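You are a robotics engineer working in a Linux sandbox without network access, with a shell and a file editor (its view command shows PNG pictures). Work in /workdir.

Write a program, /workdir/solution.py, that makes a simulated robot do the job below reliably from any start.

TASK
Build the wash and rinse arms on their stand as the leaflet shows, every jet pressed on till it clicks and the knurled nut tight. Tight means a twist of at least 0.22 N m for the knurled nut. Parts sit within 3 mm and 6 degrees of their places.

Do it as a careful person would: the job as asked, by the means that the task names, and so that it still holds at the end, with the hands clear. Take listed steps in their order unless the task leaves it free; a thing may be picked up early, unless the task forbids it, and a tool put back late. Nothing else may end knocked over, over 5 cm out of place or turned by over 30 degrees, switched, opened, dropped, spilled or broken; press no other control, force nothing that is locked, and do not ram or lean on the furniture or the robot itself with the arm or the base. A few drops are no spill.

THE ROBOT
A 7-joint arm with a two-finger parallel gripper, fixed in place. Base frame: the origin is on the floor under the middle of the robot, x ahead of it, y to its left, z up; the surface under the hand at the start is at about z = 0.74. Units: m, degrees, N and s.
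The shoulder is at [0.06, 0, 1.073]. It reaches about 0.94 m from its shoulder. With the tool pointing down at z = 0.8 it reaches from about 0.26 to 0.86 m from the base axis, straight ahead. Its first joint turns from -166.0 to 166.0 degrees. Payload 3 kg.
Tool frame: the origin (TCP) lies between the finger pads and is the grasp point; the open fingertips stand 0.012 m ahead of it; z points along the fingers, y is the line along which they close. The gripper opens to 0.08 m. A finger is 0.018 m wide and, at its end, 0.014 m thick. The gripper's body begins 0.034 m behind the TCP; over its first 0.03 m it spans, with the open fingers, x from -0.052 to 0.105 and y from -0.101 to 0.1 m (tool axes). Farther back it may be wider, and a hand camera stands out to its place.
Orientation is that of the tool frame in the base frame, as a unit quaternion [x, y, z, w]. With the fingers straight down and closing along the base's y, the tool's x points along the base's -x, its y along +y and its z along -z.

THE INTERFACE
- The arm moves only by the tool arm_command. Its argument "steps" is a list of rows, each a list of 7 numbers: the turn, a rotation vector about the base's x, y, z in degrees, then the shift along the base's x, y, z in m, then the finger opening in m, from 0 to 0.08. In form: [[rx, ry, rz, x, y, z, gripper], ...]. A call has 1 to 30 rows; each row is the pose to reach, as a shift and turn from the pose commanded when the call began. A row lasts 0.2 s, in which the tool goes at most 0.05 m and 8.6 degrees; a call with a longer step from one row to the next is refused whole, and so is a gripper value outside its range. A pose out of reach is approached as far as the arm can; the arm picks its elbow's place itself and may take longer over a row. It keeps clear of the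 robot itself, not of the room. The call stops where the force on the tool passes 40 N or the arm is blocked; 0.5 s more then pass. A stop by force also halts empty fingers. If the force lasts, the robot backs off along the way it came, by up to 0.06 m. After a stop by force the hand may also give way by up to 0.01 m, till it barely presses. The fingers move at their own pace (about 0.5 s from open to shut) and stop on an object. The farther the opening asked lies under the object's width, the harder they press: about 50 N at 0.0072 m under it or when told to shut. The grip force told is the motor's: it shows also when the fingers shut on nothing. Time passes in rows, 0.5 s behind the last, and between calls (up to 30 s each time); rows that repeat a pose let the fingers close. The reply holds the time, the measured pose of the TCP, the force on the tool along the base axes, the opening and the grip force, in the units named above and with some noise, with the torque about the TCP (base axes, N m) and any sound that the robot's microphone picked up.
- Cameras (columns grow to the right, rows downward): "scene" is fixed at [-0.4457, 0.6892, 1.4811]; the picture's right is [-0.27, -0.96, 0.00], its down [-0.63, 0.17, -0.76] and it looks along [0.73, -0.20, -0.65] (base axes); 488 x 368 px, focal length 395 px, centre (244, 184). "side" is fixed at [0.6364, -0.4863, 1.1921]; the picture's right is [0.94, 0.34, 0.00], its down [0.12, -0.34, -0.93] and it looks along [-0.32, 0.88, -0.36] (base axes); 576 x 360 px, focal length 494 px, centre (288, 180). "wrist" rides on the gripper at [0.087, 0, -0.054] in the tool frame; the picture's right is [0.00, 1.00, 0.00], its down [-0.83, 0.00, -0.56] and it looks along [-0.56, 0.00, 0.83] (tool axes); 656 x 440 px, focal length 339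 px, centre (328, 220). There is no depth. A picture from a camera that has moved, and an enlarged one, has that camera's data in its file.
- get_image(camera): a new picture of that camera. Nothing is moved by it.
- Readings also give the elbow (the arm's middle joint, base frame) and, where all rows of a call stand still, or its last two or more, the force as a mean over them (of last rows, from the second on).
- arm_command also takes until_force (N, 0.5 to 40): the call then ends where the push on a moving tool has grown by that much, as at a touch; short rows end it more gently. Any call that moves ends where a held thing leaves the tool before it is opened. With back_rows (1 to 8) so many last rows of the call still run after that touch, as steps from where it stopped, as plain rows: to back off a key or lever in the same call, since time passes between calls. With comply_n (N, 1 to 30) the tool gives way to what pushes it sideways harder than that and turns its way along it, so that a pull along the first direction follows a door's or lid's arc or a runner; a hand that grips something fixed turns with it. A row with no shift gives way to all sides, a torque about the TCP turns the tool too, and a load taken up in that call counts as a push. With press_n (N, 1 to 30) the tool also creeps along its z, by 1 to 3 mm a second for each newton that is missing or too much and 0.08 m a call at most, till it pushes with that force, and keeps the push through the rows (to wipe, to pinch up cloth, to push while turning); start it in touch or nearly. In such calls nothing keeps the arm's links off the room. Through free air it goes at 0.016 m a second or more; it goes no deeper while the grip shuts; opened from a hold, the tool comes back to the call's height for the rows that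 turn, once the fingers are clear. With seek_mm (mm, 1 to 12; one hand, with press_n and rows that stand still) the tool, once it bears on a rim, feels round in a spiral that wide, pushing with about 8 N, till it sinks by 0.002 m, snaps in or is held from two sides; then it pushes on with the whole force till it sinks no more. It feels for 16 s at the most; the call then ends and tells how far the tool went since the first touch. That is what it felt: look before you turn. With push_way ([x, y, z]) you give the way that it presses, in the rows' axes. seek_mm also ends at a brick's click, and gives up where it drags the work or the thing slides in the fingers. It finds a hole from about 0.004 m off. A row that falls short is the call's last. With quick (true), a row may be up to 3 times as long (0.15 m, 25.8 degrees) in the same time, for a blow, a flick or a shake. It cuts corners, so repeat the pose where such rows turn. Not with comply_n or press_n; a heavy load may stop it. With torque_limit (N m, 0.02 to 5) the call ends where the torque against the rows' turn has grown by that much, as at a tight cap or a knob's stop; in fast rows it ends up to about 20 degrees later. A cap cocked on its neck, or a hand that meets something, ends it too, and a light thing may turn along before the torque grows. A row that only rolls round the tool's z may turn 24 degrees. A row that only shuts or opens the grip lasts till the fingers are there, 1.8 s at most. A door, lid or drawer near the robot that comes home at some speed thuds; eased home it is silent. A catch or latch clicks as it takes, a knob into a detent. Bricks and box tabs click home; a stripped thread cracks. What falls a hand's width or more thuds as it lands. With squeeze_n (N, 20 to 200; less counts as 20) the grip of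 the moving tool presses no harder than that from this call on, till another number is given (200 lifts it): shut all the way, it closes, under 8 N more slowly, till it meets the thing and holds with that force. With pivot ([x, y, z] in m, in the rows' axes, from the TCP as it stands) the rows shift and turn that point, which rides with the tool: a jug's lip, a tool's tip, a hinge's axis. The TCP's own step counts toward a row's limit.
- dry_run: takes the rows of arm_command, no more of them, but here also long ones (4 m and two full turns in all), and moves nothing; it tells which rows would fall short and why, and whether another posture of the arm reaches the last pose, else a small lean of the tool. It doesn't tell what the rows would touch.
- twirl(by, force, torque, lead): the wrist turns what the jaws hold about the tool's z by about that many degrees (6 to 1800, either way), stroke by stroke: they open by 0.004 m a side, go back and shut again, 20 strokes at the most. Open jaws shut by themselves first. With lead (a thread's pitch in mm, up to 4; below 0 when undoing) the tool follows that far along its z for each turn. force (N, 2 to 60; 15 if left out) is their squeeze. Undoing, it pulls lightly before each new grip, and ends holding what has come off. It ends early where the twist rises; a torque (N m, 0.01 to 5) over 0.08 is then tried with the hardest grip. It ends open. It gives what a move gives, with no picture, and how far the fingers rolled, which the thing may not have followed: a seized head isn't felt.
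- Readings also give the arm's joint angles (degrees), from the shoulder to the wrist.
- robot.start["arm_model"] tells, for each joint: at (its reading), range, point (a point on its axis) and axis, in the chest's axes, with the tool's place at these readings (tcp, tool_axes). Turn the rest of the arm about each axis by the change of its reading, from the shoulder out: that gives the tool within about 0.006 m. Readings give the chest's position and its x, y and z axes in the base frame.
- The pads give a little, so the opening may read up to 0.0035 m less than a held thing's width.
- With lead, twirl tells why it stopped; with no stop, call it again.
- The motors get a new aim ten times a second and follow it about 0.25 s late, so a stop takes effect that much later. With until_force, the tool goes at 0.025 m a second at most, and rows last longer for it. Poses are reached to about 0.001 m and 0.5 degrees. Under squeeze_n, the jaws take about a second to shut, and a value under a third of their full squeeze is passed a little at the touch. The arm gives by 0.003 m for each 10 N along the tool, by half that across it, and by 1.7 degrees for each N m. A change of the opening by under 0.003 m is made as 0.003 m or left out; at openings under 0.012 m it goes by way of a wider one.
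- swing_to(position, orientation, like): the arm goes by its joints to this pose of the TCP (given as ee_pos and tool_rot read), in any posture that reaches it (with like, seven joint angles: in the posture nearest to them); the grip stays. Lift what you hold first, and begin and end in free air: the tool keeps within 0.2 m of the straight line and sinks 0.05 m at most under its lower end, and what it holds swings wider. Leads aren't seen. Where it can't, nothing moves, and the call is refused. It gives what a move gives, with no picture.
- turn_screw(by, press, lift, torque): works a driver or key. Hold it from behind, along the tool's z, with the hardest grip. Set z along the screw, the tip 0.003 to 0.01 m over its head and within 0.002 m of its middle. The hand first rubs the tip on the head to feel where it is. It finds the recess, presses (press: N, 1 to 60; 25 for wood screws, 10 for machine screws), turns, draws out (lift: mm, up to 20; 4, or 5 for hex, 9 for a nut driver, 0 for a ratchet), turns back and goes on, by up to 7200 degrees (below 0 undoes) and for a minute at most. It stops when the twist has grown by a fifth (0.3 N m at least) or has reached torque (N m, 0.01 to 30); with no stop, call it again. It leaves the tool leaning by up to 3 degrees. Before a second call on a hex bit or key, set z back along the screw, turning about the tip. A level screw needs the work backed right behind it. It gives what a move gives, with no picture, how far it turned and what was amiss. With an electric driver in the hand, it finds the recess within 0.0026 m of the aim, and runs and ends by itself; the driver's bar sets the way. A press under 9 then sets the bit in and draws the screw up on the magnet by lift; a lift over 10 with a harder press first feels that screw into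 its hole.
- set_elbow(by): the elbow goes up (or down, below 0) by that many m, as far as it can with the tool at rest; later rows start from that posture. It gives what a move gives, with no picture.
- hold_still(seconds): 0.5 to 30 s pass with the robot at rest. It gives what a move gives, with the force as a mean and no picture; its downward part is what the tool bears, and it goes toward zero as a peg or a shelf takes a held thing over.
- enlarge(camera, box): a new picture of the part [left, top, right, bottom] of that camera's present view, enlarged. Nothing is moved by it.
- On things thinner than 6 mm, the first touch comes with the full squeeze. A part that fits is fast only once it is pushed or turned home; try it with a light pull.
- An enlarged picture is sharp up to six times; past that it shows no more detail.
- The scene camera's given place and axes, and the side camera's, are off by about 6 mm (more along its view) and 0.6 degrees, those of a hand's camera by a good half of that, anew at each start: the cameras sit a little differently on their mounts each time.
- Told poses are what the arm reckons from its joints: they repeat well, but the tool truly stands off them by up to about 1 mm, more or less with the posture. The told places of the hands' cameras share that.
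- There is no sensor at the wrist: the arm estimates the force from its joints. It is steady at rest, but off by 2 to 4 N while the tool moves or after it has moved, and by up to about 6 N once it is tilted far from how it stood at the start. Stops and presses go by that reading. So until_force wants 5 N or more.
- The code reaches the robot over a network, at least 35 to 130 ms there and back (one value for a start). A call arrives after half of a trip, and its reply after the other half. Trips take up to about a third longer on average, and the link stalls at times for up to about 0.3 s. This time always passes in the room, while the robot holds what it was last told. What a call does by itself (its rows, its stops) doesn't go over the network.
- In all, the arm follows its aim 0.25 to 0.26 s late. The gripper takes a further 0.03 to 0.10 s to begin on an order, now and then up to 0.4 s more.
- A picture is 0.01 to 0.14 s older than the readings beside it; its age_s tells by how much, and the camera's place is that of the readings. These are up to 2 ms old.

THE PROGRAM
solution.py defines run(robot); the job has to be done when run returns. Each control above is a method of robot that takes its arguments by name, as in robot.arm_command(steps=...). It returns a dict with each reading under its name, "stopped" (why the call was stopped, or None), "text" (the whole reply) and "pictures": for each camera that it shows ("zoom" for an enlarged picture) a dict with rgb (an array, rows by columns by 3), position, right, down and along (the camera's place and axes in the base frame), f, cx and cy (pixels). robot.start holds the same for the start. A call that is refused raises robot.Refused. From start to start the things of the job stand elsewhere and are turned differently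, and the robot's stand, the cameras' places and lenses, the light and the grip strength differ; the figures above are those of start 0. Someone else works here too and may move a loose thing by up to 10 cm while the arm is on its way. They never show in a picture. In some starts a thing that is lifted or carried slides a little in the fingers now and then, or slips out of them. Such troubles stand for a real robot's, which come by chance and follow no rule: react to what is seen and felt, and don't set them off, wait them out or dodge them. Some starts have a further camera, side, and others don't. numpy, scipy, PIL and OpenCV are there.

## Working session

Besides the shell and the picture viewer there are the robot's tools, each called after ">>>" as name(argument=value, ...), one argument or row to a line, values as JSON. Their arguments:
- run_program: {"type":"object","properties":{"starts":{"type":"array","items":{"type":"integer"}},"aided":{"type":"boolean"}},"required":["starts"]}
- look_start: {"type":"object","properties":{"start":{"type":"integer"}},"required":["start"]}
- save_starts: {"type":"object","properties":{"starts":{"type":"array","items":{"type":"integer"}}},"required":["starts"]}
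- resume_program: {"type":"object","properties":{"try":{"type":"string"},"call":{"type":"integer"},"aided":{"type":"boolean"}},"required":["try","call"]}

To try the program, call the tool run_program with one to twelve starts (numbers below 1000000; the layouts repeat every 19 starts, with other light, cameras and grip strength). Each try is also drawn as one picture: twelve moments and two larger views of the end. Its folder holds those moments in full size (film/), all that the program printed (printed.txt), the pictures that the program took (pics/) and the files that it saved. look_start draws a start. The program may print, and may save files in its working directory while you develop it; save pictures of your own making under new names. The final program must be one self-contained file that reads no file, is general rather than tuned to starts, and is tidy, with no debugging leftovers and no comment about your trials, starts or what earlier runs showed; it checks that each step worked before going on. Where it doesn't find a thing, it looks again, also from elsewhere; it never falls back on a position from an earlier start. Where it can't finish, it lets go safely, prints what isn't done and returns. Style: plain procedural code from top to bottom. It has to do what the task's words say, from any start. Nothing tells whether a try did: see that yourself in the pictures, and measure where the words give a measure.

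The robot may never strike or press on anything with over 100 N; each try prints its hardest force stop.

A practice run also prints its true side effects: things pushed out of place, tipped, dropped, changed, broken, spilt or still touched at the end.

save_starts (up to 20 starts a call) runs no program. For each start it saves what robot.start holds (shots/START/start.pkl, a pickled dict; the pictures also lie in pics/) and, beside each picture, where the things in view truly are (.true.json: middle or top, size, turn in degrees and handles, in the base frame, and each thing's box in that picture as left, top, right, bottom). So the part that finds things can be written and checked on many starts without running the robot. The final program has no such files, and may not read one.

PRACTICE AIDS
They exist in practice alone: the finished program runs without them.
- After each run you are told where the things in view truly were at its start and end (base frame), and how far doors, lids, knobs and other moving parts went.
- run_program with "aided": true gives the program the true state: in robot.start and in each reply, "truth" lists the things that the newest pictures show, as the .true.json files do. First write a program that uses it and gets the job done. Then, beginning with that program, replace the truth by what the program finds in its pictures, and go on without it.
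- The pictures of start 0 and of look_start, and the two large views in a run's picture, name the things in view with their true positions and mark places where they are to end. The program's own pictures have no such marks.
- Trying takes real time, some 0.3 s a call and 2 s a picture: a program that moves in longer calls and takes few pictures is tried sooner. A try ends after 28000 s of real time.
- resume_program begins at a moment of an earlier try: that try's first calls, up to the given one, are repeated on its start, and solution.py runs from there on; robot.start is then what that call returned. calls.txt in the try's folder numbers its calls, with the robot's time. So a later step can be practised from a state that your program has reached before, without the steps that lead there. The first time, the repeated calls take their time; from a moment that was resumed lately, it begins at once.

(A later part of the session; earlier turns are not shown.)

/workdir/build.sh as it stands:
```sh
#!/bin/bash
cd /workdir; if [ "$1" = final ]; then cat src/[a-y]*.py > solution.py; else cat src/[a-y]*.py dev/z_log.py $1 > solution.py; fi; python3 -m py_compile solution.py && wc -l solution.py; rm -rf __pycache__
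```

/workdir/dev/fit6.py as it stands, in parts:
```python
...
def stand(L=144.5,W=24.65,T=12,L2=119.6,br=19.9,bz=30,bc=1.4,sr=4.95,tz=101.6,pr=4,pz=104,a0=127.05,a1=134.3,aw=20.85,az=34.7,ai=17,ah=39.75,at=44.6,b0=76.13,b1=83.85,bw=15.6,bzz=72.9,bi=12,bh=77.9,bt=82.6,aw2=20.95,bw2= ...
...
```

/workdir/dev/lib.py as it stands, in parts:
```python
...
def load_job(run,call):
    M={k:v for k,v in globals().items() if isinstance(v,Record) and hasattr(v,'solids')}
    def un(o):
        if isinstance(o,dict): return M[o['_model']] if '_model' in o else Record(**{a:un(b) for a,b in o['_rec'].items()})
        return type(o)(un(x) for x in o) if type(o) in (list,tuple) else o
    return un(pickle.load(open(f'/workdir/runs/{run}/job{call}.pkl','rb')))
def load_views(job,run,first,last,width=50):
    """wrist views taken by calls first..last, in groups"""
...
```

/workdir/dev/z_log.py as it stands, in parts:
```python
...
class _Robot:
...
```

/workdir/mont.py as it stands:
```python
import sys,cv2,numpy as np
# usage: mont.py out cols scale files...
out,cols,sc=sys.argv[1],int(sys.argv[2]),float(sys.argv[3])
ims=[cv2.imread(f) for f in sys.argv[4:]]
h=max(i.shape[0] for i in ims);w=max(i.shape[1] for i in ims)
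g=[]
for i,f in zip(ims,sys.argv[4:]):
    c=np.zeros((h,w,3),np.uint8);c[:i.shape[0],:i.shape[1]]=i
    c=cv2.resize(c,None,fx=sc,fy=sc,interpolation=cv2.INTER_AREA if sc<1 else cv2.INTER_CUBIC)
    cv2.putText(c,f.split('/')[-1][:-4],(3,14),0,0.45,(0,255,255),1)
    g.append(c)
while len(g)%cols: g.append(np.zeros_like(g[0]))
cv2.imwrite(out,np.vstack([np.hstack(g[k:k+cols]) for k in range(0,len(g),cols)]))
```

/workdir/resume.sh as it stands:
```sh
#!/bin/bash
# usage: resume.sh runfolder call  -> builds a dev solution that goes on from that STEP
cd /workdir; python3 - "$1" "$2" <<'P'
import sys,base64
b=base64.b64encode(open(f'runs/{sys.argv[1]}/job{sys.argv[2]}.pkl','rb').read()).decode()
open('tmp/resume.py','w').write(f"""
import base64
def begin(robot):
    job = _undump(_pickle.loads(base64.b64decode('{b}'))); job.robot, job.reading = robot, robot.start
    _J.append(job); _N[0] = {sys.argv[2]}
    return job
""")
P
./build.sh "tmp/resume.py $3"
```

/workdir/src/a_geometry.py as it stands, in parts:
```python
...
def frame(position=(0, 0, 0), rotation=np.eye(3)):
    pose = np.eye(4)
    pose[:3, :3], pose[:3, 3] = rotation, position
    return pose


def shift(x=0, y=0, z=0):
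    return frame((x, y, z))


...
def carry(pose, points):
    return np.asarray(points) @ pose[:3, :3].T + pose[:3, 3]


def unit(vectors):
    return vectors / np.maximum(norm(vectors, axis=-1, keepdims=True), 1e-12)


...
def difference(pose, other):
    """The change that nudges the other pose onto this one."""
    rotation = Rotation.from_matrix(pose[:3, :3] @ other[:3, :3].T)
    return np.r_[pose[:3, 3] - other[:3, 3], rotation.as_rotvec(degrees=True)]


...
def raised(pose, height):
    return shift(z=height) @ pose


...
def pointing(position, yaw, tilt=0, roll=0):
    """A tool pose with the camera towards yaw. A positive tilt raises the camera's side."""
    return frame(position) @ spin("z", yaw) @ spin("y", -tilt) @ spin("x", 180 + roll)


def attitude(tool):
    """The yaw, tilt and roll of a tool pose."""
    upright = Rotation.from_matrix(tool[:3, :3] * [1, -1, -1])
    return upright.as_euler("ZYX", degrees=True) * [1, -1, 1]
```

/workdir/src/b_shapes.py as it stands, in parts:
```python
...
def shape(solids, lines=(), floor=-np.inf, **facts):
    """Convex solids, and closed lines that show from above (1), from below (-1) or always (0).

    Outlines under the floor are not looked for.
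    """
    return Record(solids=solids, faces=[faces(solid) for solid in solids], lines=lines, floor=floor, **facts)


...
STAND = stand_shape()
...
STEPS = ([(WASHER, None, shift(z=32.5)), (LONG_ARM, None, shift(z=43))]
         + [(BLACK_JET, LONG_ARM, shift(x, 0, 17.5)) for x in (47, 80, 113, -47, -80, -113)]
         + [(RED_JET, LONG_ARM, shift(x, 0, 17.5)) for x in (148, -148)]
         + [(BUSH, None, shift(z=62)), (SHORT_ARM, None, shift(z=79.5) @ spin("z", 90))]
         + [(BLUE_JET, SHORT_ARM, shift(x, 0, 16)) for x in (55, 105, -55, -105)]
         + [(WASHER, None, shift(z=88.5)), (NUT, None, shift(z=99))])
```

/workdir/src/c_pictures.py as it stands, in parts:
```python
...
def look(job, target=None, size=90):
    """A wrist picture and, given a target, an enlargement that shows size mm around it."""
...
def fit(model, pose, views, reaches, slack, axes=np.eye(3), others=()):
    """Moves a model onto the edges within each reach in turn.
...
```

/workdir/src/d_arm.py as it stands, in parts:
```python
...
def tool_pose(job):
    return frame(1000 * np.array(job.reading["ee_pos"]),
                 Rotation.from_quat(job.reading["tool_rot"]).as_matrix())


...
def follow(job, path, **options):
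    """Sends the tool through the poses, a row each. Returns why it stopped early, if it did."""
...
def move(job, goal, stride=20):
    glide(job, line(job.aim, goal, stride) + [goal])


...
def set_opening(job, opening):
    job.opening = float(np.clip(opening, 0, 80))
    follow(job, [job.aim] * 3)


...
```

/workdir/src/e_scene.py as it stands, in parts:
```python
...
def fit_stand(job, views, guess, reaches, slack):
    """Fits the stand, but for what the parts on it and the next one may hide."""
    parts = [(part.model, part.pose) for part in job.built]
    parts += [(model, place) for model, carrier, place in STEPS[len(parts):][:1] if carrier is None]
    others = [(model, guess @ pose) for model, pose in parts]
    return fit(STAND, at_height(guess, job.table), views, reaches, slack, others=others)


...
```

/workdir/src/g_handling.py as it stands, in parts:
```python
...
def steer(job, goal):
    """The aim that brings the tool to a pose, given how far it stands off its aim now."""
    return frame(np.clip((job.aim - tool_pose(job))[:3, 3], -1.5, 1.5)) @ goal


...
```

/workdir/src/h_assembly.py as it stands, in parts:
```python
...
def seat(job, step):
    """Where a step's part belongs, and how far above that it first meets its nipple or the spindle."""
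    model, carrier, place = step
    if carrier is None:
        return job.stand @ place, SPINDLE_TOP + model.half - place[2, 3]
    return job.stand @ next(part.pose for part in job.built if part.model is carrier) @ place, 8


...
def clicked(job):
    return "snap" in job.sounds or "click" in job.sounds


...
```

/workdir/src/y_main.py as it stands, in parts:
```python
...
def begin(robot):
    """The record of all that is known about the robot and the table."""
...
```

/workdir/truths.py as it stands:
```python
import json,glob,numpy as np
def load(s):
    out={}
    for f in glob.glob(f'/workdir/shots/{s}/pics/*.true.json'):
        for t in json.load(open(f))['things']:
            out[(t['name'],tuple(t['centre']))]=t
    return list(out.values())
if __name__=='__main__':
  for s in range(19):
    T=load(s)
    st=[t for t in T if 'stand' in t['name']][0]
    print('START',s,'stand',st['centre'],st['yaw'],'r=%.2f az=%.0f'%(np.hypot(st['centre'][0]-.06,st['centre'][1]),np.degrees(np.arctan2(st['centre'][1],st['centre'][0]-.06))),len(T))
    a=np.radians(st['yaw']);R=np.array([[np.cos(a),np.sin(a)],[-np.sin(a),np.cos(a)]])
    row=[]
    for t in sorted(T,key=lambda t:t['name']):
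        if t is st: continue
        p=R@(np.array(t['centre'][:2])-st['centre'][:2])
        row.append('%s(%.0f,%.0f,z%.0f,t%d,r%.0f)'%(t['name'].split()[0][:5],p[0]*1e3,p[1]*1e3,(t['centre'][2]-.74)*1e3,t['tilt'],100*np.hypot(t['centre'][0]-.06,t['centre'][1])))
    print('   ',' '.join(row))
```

```bash
cd /workdir && sed -n '/STEP 13/,/STEP 16/p' runs/020_start3/log.txt | grep -e "<" -e STEP -e seat -e thread| cut -c1-170 | sed 's/; the commanded.* z/ z/'; sed -n '/^934/,$p' runs/020_start3/log.txt | cut -c1-150 | grep -v -e survey -e swing -e track| sed 's/; the commanded.* z/ z/' | head -24; python3 mont.py tmp/m.png 2 0.8 runs/020_start3/d054_seat.jpg runs/020_start3/d055_seated.jpg runs/020_start3/d058_seated.jpg runs/020_start13/d052_seated.jpg
```

```text
531   710 STEP 13 blue jet [55.  0. 16.]
573   774  seat True 0.54 0.48 [-0.1  0.1  0.1  0.   0.   0.1] d043
575   778  threaded at [ 0. -0.] yaw [45.4 -0.4 -1.1]
576   778    < arm_command  row 10: touch z101.4 [-1.0, -0.3, 2.1] 
585   794    < arm_command snap row 16: touch z117.9 [-1.9, 0.3, -0.3] 
591   808  seated 0.82 [-0.1  0.1  0.2  0.8  0.1  0. ] d044
591   808 STEP 14 blue jet [105.   0.  16.]
611   831  seat True 0.55 0.52 [-0.1  0.5  0.1  0.   0.   0.2] d046
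613   834  threaded at [ 0. -0.] yaw [45.9  0.  -0.9]
620   844    < arm_command snap row 16: touch z117.5 [-1.7, -0.5, 3.4] 
627   860  seated 0.80 [-0.  -0.1  0.1  1.1 -0.  -0. ] d047
627   860 STEP 15 blue jet [-55.   0.  16.]
670   918  seat True 0.57 0.54 [ 0.5  0.1  0.7  0.   0.  -0.1] d050
672   920    < arm_command  row 4: touch z107.0 [0.8, 0.7, 0.4] 
675   924  threaded at [1.1 0. ] yaw [-134.5   -0.2    0.6]
676   924    < arm_command  row 10: touch z101.1 [1.8, 0.7, 0.2] 
685   940    < arm_command snap row 15: touch z118.0 [-1.5, 0.8, 1.3] 
689   947  seated 0.82 [-0.1 -0.1  0.3  0.7  0.   0. ] d051
689   947 STEP 16 blue jet [-105.    0.   16.]
943  1312 stand found [412.1 403.5 740. ] 0.52
961  1337 STEP 16 blue jet [-105.    0.   16.]
964  1343  seated 0.85 [-0.4  1.3  0.4  0.1 -0.2  0. ] d059
968  1347    < arm_command  row 15: touch z118.5 [-0.2, 0.3, 7.4] 
971  1352    < arm_command  row 16: touch z118.2 [-1.8, -0.8, 7.4] 
974  1358    < arm_command  row 17: touch z118.1 [-1.5, -0.7, 7.7] 
977  1364    < arm_command snap row 20: touch z117.5 [-1.7, 0.3, 7.3] 
981  1371  seated 0.83 [-0.5  1.2 -2.5  0.1 -0.7 -0. ] d060
981  1371 SETBACK the blue jet doesn't sit in its place
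1005  1403 STEP 16 blue jet [-105.    0.   16.]
1008  1408  seated 0.84 [-0.6  1.2 -2.5  0.2 -0.7  0. ] d061
1008  1408  grasp cost 5 [135.7  -1.1  -0.5] [0.  0.  6.2] open 32 True cpu 0.2
1016  1418  picked sc 0.77 [ 0.7 -1.8  0.2  0.1  0.4 -0. ] w 14.4
1019  1422  grip 0.43/0.69 [ 2.5  0.1 -2.1  0.1  1.1  0. ] d062
1021  1422  seat False 0.60 0.14 [-0.3 -0.5  0.2 -0.   0.   0. ] d063
1027  1427  grip 0.68/0.74 [ 0.1 -0.1 -0.1  0.1 -0.3 -0. ] d064
1029  1427  seat False 0.56 0.13 [-0.  -0.7  0.9 -0.   0.   0. ] d065
1035  1433  grip 0.65/0.75 [-0.1  0.1  0.2 -0.2 -5.2 -0. ] d066
1037  1433  seat False 0.41 0.12 [ 0.4  0.6  0.1 -0.  -0.  -0.1] d067
1043  1439  grip 0.74/0.80 [-0.   0.   0.  -0.1 -0.1 -0. ] d068
1045  1439  seat False 0.38 0.10 [ 0.4  0.5  0.1 -0.  -0.  -0.1] d069
1048  1442 SETBACK the place for the blue jet isn't seen clearly
1052  1444  grip 0.79/0.80 [ 0.  -0.   0.  -0.1 -0.2 -0. ] d070
1052  1444  set down [223.1 -50.6  21.9] [-111.1    1.    -0. ] lean 3 cpu 0.1
```

View /workdir/tmp/m.png

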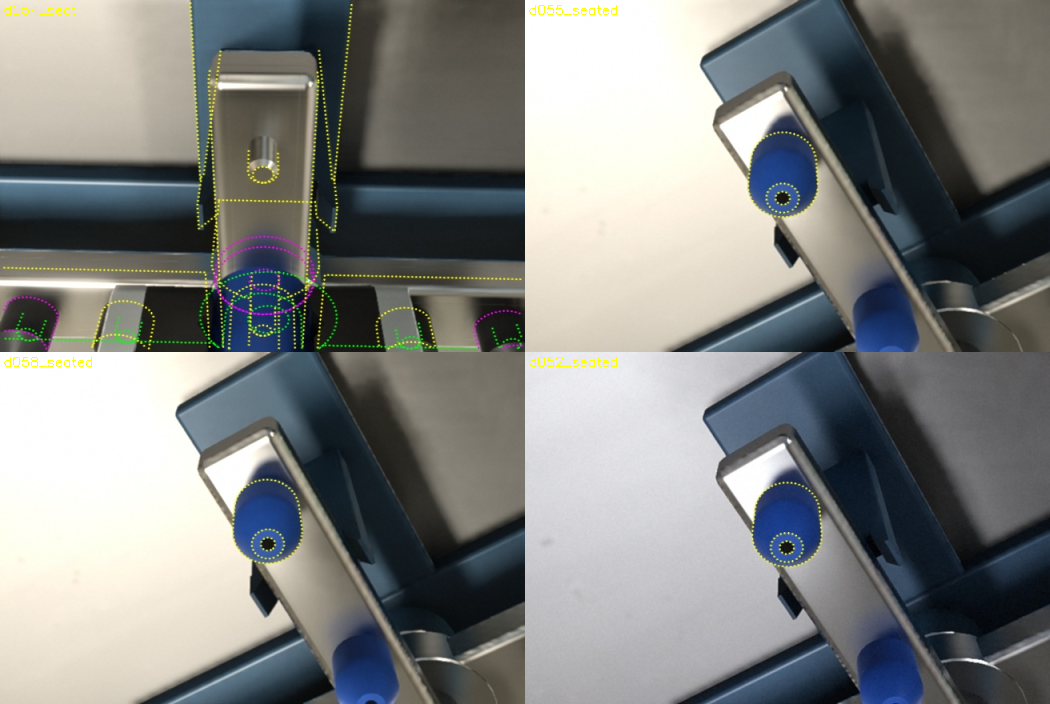

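```bash
cd /workdir && f() { cut -c1-165 | sed 's/; the commanded.* z/ z/'; }; grep -B9 -A1 SETBACK runs/020_start15/log.txt | grep -v -e swing -e "^--" | f | head -56; echo; grep -B4 -A5 SETBACK runs/020_start3/log.txt | f | head -22
```

```text
284   403  grasp cost 3 [-34.7  -0.1  -0.2] [0.  0.  4.5] open 34 True cpu 0.2
292   413  picked sc 0.84 [-0.  -0.4 -0.1 -0.  -0.1 -0. ] w 17.2
298   423  grip 0.64/0.66 [0.3 0.  0.3 0.1 0.2 0. ] d022
300   423  seat True 0.74 0.56 [-0.1  0.1 -0.2  0.  -0.  -0.3] d023
302   428  threaded at [0. 0.] yaw [139.2  -0.   -2.2]
303   428    < arm_command snap row 10: touch z66.5 [-1.6, -2.3, 0.6] 
303   430  release z66.5 [-1.6, -2.3, 0.6] [ 63.  43.   3.  97.  -3.  38. 108.]
308   436  seated 0.71 [ 0.2 -1.1 -3.5 -0.1  0.6  0. ] d024
308   436 SETBACK the black jet doesn't sit in its place
434   618  release z66.8 [-0.3, -3.2, 10.7] [ 66.  44.   5.  94. -30.  42. 108.]
440   626    < arm_command  row 18: touch z83.2 [0.1, -0.9, 4.5] 
444   637    < arm_command snap  z82.0 [-1.2, -8.3, 26.9] 
448   642  seated 0.74 [ 0.4  0.3  1.3 -1.6  1.2  0. ] d036
448   642 STEP 11 bush [ 0.  0. 62.]
454   648  match bush 2 False 0.08+0.02 [-167.    -0.5    7. ] lean 80 d037
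454   648  match bush 2 True 0.15+0.02 [-169.3   -9.3   17.6] lean 17 d038
457   655  match bush 3 False 0.18+0.01 [-166.1   16.6   12.3] lean 88 d039
457   655  match bush 3 True 0.11+0.11 [-156.5   -0.8    9.1] lean 81 d040
457   655 SETBACK no bush lies where one was seen
500   725  match bush 2 True 0.33+0.12 [581.6  86.7  11.4] lean 88 d043
506   737  match bush 3 False 0.30+0.07 [559.2  84.9  10.9] lean 88 d044
506   737  match bush 3 True 0.30+0.08 [559.2  84.9  10.9] lean 88 d045
509   742  match bush 4 False 0.22+0.00 [572.2  85.6  15.6] lean 88 d046
509   742  match bush 4 True 0.23+0.00 [582.1  87.4  10.6] lean 89 d047
515   757  match bush 5 False 0.18+0.01 [555.2  90.6  14.8] lean 78 d048
515   757  match bush 5 True 0.18+0.01 [583.   87.7  16. ] lean 85 d049
515   757 SETBACK no bush lies where one was seen
768  1120   travel False [ 338.9 -249.8  199.5] [-130.5  -10.     0. ] [-18.  35.  30. 138. -27.  -6. -24.] cpu 0.2
768  1120   travel False [ 317.6 -136.9  235.2] [169.5  20.    0. ] [-18.  35.  30. 138. -27.  -6. -24.] cpu 0.2
768  1120   travel False [ 333.9 -143.5  235.2] [-110.5   20.     0. ] [-18.  35.  30. 138. -27.  -6. -24.] cpu 0.2
768  1120   travel False [ 272.4 -168.9  224.4] [169.5   5.    0. ] [-18.  35.  30. 138. -27.  -6. -24.] cpu 0.2
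768  1120   travel False [ 363.6 -104.5  231.4] [169.5  35.    0. ] [-18.  35.  30. 138. -27.  -6. -24.] cpu 0.2
768  1120   travel False [ 357.5 -193.6  224.4] [-110.5    5.     0. ] [-18.  35.  30. 138. -27.  -6. -24.] cpu 0.1
768  1120   travel False [309.9 -92.5 231.4] [-110.5   35.     0. ] [-18.  35.  30. 138. -27.  -6. -24.] cpu 0.2
768  1120   travel False [ 230.9 -198.1  199.5] [169.5 -10.    0. ] [-18.  35.  30. 138. -27.  -6. -24.] cpu 0.2
768  1120   travel False [ 379.1 -239.4  199.5] [-110.5  -10.     0. ] [-18.  35.  30. 138. -27.  -6. -24.] cpu 0.2
768  1120 SETBACK no blue jet lies where one was seen
874  1315  grip 0.71/0.83 [-0.   0.   1.6 -0.1  0.6  0. ] d071
876  1315  seat True 0.57 0.57 [ 1.1 -0.6  0.   0.   0.   0.5] d072
878  1319  threaded at [ 0. -0.] yaw [-134.7   -0.9    0.5]
879  1319    < arm_command  row 10: touch z102.6 [0.2, -0.7, 1.0] 
879  1322  release z102.6 [0.2, -0.7, 1.0] [ 30.  30.  26. 117. -23.  37.  27.]
885  1328    < arm_command snap row 16: touch z117.4 [-2.3, -2.7, 3.2] 
889  1336  seated 0.73 [ 0.  -0.   0.4  0.5  0.2  0. ] d073
889  1336 STEP 16 blue jet [-105.    0.   16.]
889  1336 SETBACK no blue jet is in sight
907  1360 survey blu(329,-130|0.38) nut(225,-58|0.12) was(-256,121|0.27)

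 73    88 STEP 2 long arm [ 0.  0. 43.]
 79    96  match long arm 2 False 0.56+0.56 [-358.    -3.    17.1] lean 1 
 79    96  grasp cost 6 [44.9  0.   1. ] [39.9  0.   7.5] open 47 True cpu 0.1
 87   106    < arm_command  row 5: the held thing left the tool z54.8 [-0.2, -0.2, -0.2] 
 87   107 SETBACK the part left the fingers
109   142   swing True [-30. -18.  91. 115.  20.  66.  49.] to [  1.   1.  21. 116.   0.  63.  30.]
115   148 survey lon(-358,-3|0.62) sho(346,-3|0.52) red(-308,146|0.18) red(-290,202|0.17) blu(158,-136|0.25) blu(188,-196|0.24) blu(262,-162|0.23) blu(400,10|0.18) n
115   148 STEP 2 long arm [ 0.  0. 43.]
124   167  seated None d004
131   180  match long arm 2 False 0.56+0.56 [-356.4   -2.8   16.4] lean 1 
--
201   277  picked sc 0.62 [-0.2  0.1 -0.1  0.1  0.1 -0. ] w 16.6
203   277  grip 0.89/0.90 [-0.1  0.1  0.   0.   0.2  0. ] d011
203   277  set down [-324.5 -133.1   24. ] [-43.1  39.    0. ] lean 16 cpu 0.1
203   277   travel False [-324.5 -133.1   36. ] [-43.1  39.    0. ] [   2.   42.   58.  150.   20.    3. -106.] cpu 0.2
203   277 SETBACK there is no free way to set the black jet down
207   282  grip 0.83/0.84 [ 0.  -0.  -0.   0.   0.1  0. ] d012
207   282  set down [-324.5 -133.1   24. ] [-43.1  39.   -0. ] lean 16 cpu 0.1
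210   290   swing True [-40.  -2. 113. 116.   2.  63. -65.] to [ 73.   1.  14. 116.  -0.  63. -50.]
212   295  release z24.7 [0.9, 0.7, 1.2] [ 87.  44.   8. 102. -33.  70. -21.]
234   324 survey sho(345,-3|0.58) red(-290,202|0.16) red(-306,146|0.15) blu(262,-162|0.19) blu(188,-196|0.17) blu(398,10|0.15) blu(158,-134|0.13) nut(262,-112|0.18) 
--
```

```bash
cd /workdir && f() { cut -c1-200 | sed 's/; the commanded.* z/ z/'; }; grep -n "survey" runs/020_start15/log.txt | cut -c1-330; grep -m6 -B8 "travel False" runs/020_start15/log.txt | f | head -24; grep -c "travel False" runs/020_start15/log.txt; grep -A14 -m1 "no blue jet lies" runs/020_start15/log.txt | f | grep -v survey| head -12
```

```text
4: 43    49 survey lon(-376,-10|0.61) sho(287,-60|0.55) red(-254,38|0.29) red(-314,86|0.23) blu(424,62|0.30) blu(184,-112|0.29) blu(338,-162|0.25) blu(182,-158|0.24) nut(228,-58|0.19) bla(-274,-42|0.24) bla(-222,-4|0.24) bla(-302,-2|0.23) bla(-314,-84|0.22) bla(-202,-162|0.16) bla(-202,-60|0.15) was(-258,120|0.30) was(206,128|0.
94:335   473 survey sho(286,-61|0.53) red(-254,36|0.25) red(-314,86|0.25) blu(426,62|0.28) blu(184,-114|0.26) blu(182,-160|0.25) blu(340,-162|0.24) nut(228,-58|0.30) bla(244,184|0.02) was(-258,120|0.21) bus(-168,-2|0.07)
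141:482   694 survey sho(286,-61|0.58) blu(424,62|0.31) blu(184,-114|0.30) blu(182,-160|0.29) blu(340,-160|0.20) nut(228,-58|0.13) was(-256,120|0.22) bus(570,88|0.10)
159:543   798 survey sho(285,-51|0.54) blu(180,-152|0.30) blu(424,71|0.30) blu(184,-106|0.27) blu(340,-152|0.23) nut(226,-50|0.15) was(-256,127|0.26) bus(241,202|0.10)
546:798  1196 survey blu(425,62|0.27) nut(227,-58|0.32) was(-256,121|0.26)
577:907  1360 survey blu(329,-130|0.38) nut(225,-58|0.12) was(-256,121|0.27)
748  1092  seated 0.81 [-0.2  0.4 -0.2  0.5  0.2  0.1] d066
748  1092 STEP 15 blue jet [-55.   0.  16.]
754  1100  match blue jet 2 False 0.84+0.84 [ 340.9 -161.3   15.1] lean 90 
754  1100  grasp cost 125 [-123.6   50.3   -0. ] [-4.5 -0.   7.3] open 32 False cpu 0.2
762  1112  picked sc 0.90 [-0.1  0.   0.  -0.1  0.   0. ] w 14.0
764  1112  grip 0.89/0.93 [ 0.3  0.1  0.1  0.  -0.1 -0.1] d067
764  1112  set down [ 331.2 -137.1   23.9] [-123.6  -25.     0. ] lean 15 cpu 0.1
766  1117  release z24.3 [0.5, -0.3, -1.9] [-13.  39.  25. 136. -27.  -9. -24.]
768  1120   travel False [ 302.9 -140.9  106.7] [159.5 -10.    0. ] [-18.  35.  30. 138. -27.  -6. -24.] cpu 0.2
768  1120   travel False [ 324.2 -130.8  111.2] [159.5   5.    0. ] [-18.  35.  30. 138. -27.  -6. -24.] cpu 0.2
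768  1120   travel False [ 300.9 -131.1  106.7] [139.5 -10.   -0. ] [-18.  35.  30. 138. -27.  -6. -24.] cpu 0.2
768  1120   travel False [ 308.  -149.4  106.7] [179.5 -10.    0. ] [-18.  35.  30. 138. -27.  -6. -24.] cpu 0.2
768  1120   travel False [ 277.6 -152.9  135.3] [159.5 -10.    0. ] [-18.  35.  30. 138. -27.  -6. -24.] cpu 0.2
768  1120   travel False [ 324.4 -128.9  111.2] [139.5   5.    0. ] [-18.  35.  30. 138. -27.  -6. -24.] cpu 0.2
312
768  1120 SETBACK no blue jet lies where one was seen
774  1164   swing True [-60.   9.  85. 116. -10.  64. -27.] to [ 34.   1.  18. 116.  -0.  63. -24.]
792  1190   swing True [-21. -10.  94. 116.  12.  64.  57.] to [ 10.   1.  22. 116.  -0.  63.  30.]
798  1196 STEP 15 blue jet [-55.   0.  16.]
804  1206   track 0.34 2 [-0.3 -0.3 -0.1  0.   0.   0.2]
807  1210  seated None d068
810  1218   swing True [  -8.    2.   65.  116.   -2.   63. -128.] to [  2.   1.  21. 116.  -0.  63.  38.]
816  1225  match blue jet 2 False 0.75+0.31 [427.4  65.4   8.1] lean 90 
816  1225  grasp cost 674 [-136.7  -25.2    0. ] [-2.4  0.   9.5] open 32 False cpu 0.6
824  1236  picked sc 0.80 [-0.4 -0.6 -0.1 -0.1  0.1  0.2] w 14.4
826  1236  grip 0.86/0.87 [-0.   0.1  0.2  0.   1.4  0.1] d069
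826  1236  set down [328.6 -16.5  24. ] [-136.7  -25.     0. ] lean 92 cpu 0.1
```

```bash
cd /workdir && f() { cut -c1-200 | sed 's/; the commanded.* z/ z/'; }; sed -n '/^515.*SETBACK/,/^543/p' runs/020_start15/log.txt | f | grep -v survey; grep -h " track " runs/020_*/log.txt | awk '{print $4}' | sort | uniq -c | tr '\n' ' '
cat > dev/h2.py <<'E'
from lib import *
run='020_start15'; job=load_job(run,482); G=load_views(job,run,516,526)
def comp(job):
    parts=[(STAND,np.eye(4))]+[(p.model,p.pose) for p in job.built]
    return shape([carry(p,s) for m,p in parts for s in m.solids],[(carry(p,l),k) for m,p in parts for l,k in m.lines],floor=STAND.floor)
t=time.time(); C=comp(job); print(time.time()-t)
for g in G:
    print(g[0].call,len(g))
    for d in ((0,0),(0,-10),(0,10),(10,0),(-10,0),(30,0),(0,30)):
        guess=job.stand@shift(*d); t=time.time()
        f=fit_stand(job,g,guess,(5,3,1.5,1,.7),(3,3,.4,.001,.001,1)); t1=time.time()
        c=fit(C,guess,g,(5,3,1.5,1,.7),(3,3,.4,.001,.001,1))
        print('  ',d,'%.2f'%f.score,difference(f.pose,job.stand)[[0,1,5]],'%.2f'%c.score,difference(c.pose,job.stand)[[0,1,5]],'%.2f %.2f'%(t1-t,time.time()-t1))
E
cd dev; python3 h2.py
```

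```text
515   757 SETBACK no bush lies where one was seen
524   773   swing True [-14.   1.  28. 116.  -1.  63.   1.] to [ 50.  -5.   6. 118.   0.  74.   0.]
525   773 stand found [420.  530.  739.9] 0.43
528   776   track 0.37 2 [ 0.1 -0.3 -0.1  0.   0.  -0. ]
      1 0.08       2 0.24       1 0.28       1 0.34       2 0.35       1 0.37       1 0.38       3 0.41       2 0.43       1 0.45       1 0.53       1 0.59 0.010176420211791992
521 1
   (0, 0) 0.00 [0. 0. 0.] 0.00 [0. 0. 0.] 0.01 0.02
   (0, -10) 0.00 [-7.16 -6.98  0.  ] 0.00 [-7.16 -6.98  0.  ] 0.00 0.02
   (0, 10) 0.00 [7.16 6.98 0.  ] 0.00 [7.16 6.98 0.  ] 0.00 0.02
   (10, 0) 0.00 [ 6.98 -7.16  0.  ] 0.00 [ 6.98 -7.16  0.  ] 0.01 0.02
   (-10, 0) 0.00 [-6.98  7.16  0.  ] 0.00 [-6.98  7.16  0.  ] 0.00 0.02
   (30, 0) 0.00 [ 20.95 -21.48   0.  ] 0.00 [ 20.95 -21.48   0.  ] 0.00 0.02
   (0, 30) 0.00 [21.48 20.95  0.  ] 0.00 [21.48 20.95  0.  ] 0.00 0.02
525 1
   (0, 0) 0.58 [ 0.08  0.22 -0.01] 0.53 [-0.63 -0.55 -0.07] 0.03 0.06
   (0, -10) 0.42 [-5.32 -5.57 -0.12] 0.20 [-7.99 -8.22  0.01] 0.02 0.06
   (0, 10) 0.37 [4.48 5.18 0.21] 0.22 [6.75 7.24 0.12] 0.02 0.07
   (10, 0) 0.19 [ 8.46 -8.72  0.22] 0.18 [ 6.25 -7.96 -0.18] 0.02 0.06
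   (-10, 0) 0.13 [-6.88  6.12  0.33] 0.20 [-7.71  6.28 -0.27] 0.02 0.06
   (30, 0) 0.15 [ 22.63 -22.89   0.31] 0.31 [ 22.17 -24.14  -0.02] 0.02 0.07
   (0, 30) 0.21 [23.47 23.65  0.36] 0.09 [21.73 21.23  0.09] 0.02 0.07
```

```bash
cd /workdir && cat > dev/x11.py <<'E'

def run(robot):
    robot=_Robot(robot); job=begin(robot); job.aim=tool_pose(job); job.opening=1000*job.reading['width']; step=STEPS[15]
    t=seat(job,step)[0]; out=unit((t-job.stand)[:3,3]*(1,1,0)); A=np.array([out,np.cross((0,0,1),out),(0,0,1)])
    tip=pointing(carry(t,(0,0,21.5)),attitude(job.aim)[0])
    move(job,raised(tip,15)); set_opening(job,0); move(job,steer(job,raised(tip,4)))
    follow(job,[job.aim]*3); f0=np.array(job.reading['mean force']); base=job.aim
    def show(tag):
        f=A@(np.array(job.reading['mean force'])-f0); print(tag,A@(job.aim-tip)[:3,3],A@(tool_pose(job)-tip)[:3,3],f,job.reading.get('heard'),job.reading['stopped']); return f
    show('zero')
    for d in (3,5,7,9,11,12.5):
        follow(job,[raised(base,-d)]*4); f=show('down')
    v=look(job,carry(job.stand,(0,-40,85)),120); cv2.imwrite('tipped.jpg',v[1].rgb[:,:,::-1])
    for k in range(5):
        if clicked(job): break
        follow(job,[frame(np.clip(0.1*f[:2],-1,1)@A[:2])@job.aim]*4); f=show('null')
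    move(job,raised(tip,15))
E
./resume.sh 020_start3 689 dev/x11.py
```

```text
1655 solution.py
```

>>> resume_program(
  try="020_start3",
  call=736,
)

```text
start 3: the program ran to its end; ended at 1028 s after 18 calls; force stops 0; side effects: none; picture: runs/021_start3/film.png
truly, at the start (base frame, m): spray arm stand middle [0.413, 0.404, 0.792], turned -45.0 degrees; thrust washer middle [0.332, 0.658, 0.758], turned -45.0 degrees; long wash arm middle [0.158, 0.655, 0.76], turned 45.0 degrees; spacer bush middle [0.705, 0.293, 0.759], turned -28.0 degrees; short rinse arm middle [0.655, 0.158, 0.758], turned 45.0 degrees; thrust washer middle [0.658, 0.332, 0.758], turned -45.0 degrees; black wash jet middle [0.165, 0.534, 0.757], turned -52.0 degrees; black wash jet middle [0.245, 0.606, 0.757], turned 143.0 degrees; black wash jet middle [0.294, 0.576, 0.757], turned 33.0 degrees; black wash jet middle [0.189, 0.431, 0.749], turned 47.0 degrees; black wash jet middle [0.19, 0.497, 0.757], turned 23.0 degrees; black wash jet middle [0.192, 0.558, 0.757], turned 118.0 degrees; red drive jet middle [0.299, 0.725, 0.757], turned 126.0 degrees; red drive jet middle [0.351, 0.756, 0.749], turned -7.0 degrees; blue rinse jet middle [0.704, 0.13, 0.748], turned -120.0 degrees; blue rinse jet middle [0.484, 0.104, 0.756], turned -18.0 degrees
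truly, at the end (base frame, m): spray arm stand middle [0.413, 0.404, 0.792], turned -45.0 degrees; thrust washer middle [0.413, 0.405, 0.772], turned -135.0 degrees; long wash arm middle [0.413, 0.405, 0.787], turned -45.0 degrees; spacer bush middle [0.413, 0.404, 0.802], turned -56.0 degrees; short rinse arm middle [0.413, 0.405, 0.823], turned 46.0 degrees; thrust washer middle [0.658, 0.332, 0.758], turned -45.0 degrees; black wash jet middle [0.356, 0.461, 0.801], turned 129.0 degrees; black wash jet middle [0.469, 0.348, 0.801], turned 112.0 degrees; black wash jet middle [0.446, 0.372, 0.801], turned 29.0 degrees; black wash jet middle [0.332, 0.484, 0.801], turned -116.0 degrees; black wash jet middle [0.493, 0.325, 0.801], turned 35.0 degrees; black wash jet middle [0.379, 0.438, 0.801], turned -26.0 degrees; red drive jet middle [0.517, 0.3, 0.801], turned 134.0 degrees; red drive jet middle [0.308, 0.509, 0.801], turned -95.0 degrees; blue rinse jet middle [0.34, 0.33, 0.837], turned -140.0 degrees; blue rinse jet middle [0.375, 0.365, 0.836], turned -63.0 degrees
zero [ 0.5 -0.9  3.2] [-0.2 -0.5  4.2] [0. 0. 0.] None None
down [ 0.5 -0.9  0.2] [-0.1 -0.4  1.4] [1.3 0.  3.1] None None
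down [ 0.5 -0.9 -1.8] [-0.3 -0.5  1.4] [ 2.8 -0.2  6.4] None None
down [ 0.5 -0.9 -3.8] [-0.  -0.4  0.1] [ 4.7 -0.7 12.3] None None
down [ 0.5 -0.9 -5.8] [ 0.3 -0.4 -1. ] [ 5.6 -0.9 13.3] None None
down [ 0.5 -0.9 -7.8] [ 0.5 -0.4 -1.7] [ 7.1 -0.8 18.4] None None
down [ 0.5 -0.9 -9.3] [ 0.6 -0.4 -2.1] [ 8.4 -0.8 21.8] None None
null [ 1.3 -0.9 -9.3] [ 0.6 -0.6 -2.3] [ 8.3 -0.9 20.8] None None
null [ 2.2 -1.  -9.3] [ 0.7 -0.5 -2.4] [ 4.6 -1.2 18.1] None None
null [ 2.6 -1.2 -9.3] [ 0.9 -0.9 -2.4] [ 3.9 -0.1 18. ] None None
null [ 3.  -1.2 -9.3] [ 1.3 -0.6 -2.3] [ 2.2 -1.  17.8] None None
null [ 3.2 -1.3 -9.3] [ 1.3 -0.6 -2.3] [ 2.  -1.1 17.8] None None
```

```bash
cd /workdir && python3 - <<'E'
p='dev/x11.py'; s=open(p).read()
a=s.index('    for d in (3')
s=s[:a]+'''    follow(job,[frame(np.array([2.5*k/10,0,-13*k/10])@A)@base for k in range(1,11)]+[frame(np.array([2.5,0,-13])@A)@base]*3); f=show('first')
    for k in range(7):
        if clicked(job): break
        follow(job,[frame(np.r_[np.clip(0.15*f[:2],-1,1),-1.5*(f[2]<33)]@A)@job.aim]*4); f=show('next')
    move(job,raised(tip,15))
'''
open(p,'w').write(s)
E
./resume.sh 020_start3 689 dev/x11.py
```

```text
1653 solution.py
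```

View /workdir/runs/021_start3/tipped.jpg

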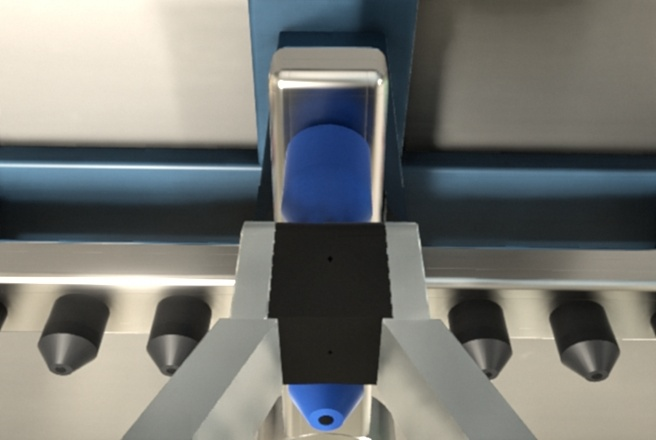

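>>> resume_program(
  try="020_start3",
  call=736,
)

```text
start 3: the program ran to its end; ended at 1020 s after 9 calls; force stops 0; side effects: none; picture: runs/022_start3/film.png
truly, at the start (base frame, m): spray arm stand middle [0.413, 0.404, 0.792], turned -45.0 degrees; thrust washer middle [0.332, 0.658, 0.758], turned -45.0 degrees; long wash arm middle [0.158, 0.655, 0.76], turned 45.0 degrees; spacer bush middle [0.705, 0.293, 0.759], turned -28.0 degrees; short rinse arm middle [0.655, 0.158, 0.758], turned 45.0 degrees; thrust washer middle [0.658, 0.332, 0.758], turned -45.0 degrees; black wash jet middle [0.165, 0.534, 0.757], turned -52.0 degrees; black wash jet middle [0.245, 0.606, 0.757], turned 143.0 degrees; black wash jet middle [0.294, 0.576, 0.757], turned 33.0 degrees; black wash jet middle [0.189, 0.431, 0.749], turned 47.0 degrees; black wash jet middle [0.19, 0.497, 0.757], turned 23.0 degrees; black wash jet middle [0.192, 0.558, 0.757], turned 118.0 degrees; red drive jet middle [0.299, 0.725, 0.757], turned 126.0 degrees; red drive jet middle [0.351, 0.756, 0.749], turned -7.0 degrees; blue rinse jet middle [0.704, 0.13, 0.748], turned -120.0 degrees; blue rinse jet middle [0.484, 0.104, 0.756], turned -18.0 degrees
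truly, at the end (base frame, m): spray arm stand middle [0.413, 0.404, 0.792], turned -45.0 degrees; long wash arm middle [0.413, 0.405, 0.787], turned -45.0 degrees; spacer bush middle [0.413, 0.404, 0.802], turned -56.0 degrees; short rinse arm middle [0.413, 0.404, 0.823], turned 46.0 degrees; thrust washer middle [0.658, 0.332, 0.758], turned -45.0 degrees; black wash jet middle [0.356, 0.461, 0.801], turned 129.0 degrees; black wash jet middle [0.469, 0.348, 0.801], turned 112.0 degrees; black wash jet middle [0.446, 0.372, 0.801], turned 29.0 degrees; black wash jet middle [0.332, 0.484, 0.801], turned -116.0 degrees; black wash jet middle [0.493, 0.325, 0.801], turned 35.0 degrees; black wash jet middle [0.379, 0.438, 0.801], turned -26.0 degrees; red drive jet middle [0.517, 0.3, 0.801], turned 134.0 degrees; red drive jet middle [0.308, 0.509, 0.801], turned -95.0 degrees; blue rinse jet middle [0.339, 0.329, 0.836], turned -138.0 degrees; blue rinse jet middle [0.374, 0.364, 0.836], turned -64.0 degrees; blue rinse jet middle [0.452, 0.443, 0.836], turned -114.0 degrees
zero [ 0.5 -0.9  3.2] [-0.2 -0.5  4.2] [0. 0. 0.] None None
first [ 3.  -0.9 -9.8] [ 1.6 -0.2 -1.8] [ 5.7 -1.6 24.1] None None
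next [  3.9  -1.1 -11.3] [ 2.  -0.5 -2.2] [ 3.8 -0.4 25.8] None None
next [  4.4  -1.1 -12.8] [ 2.  -0.7 -2.7] [ 4.8 -0.1 29. ] None None
next [  5.1  -1.2 -14.3] [ 2.7 -0.7 -3.3] [ 5.2  0.4 30.6] snap None
```

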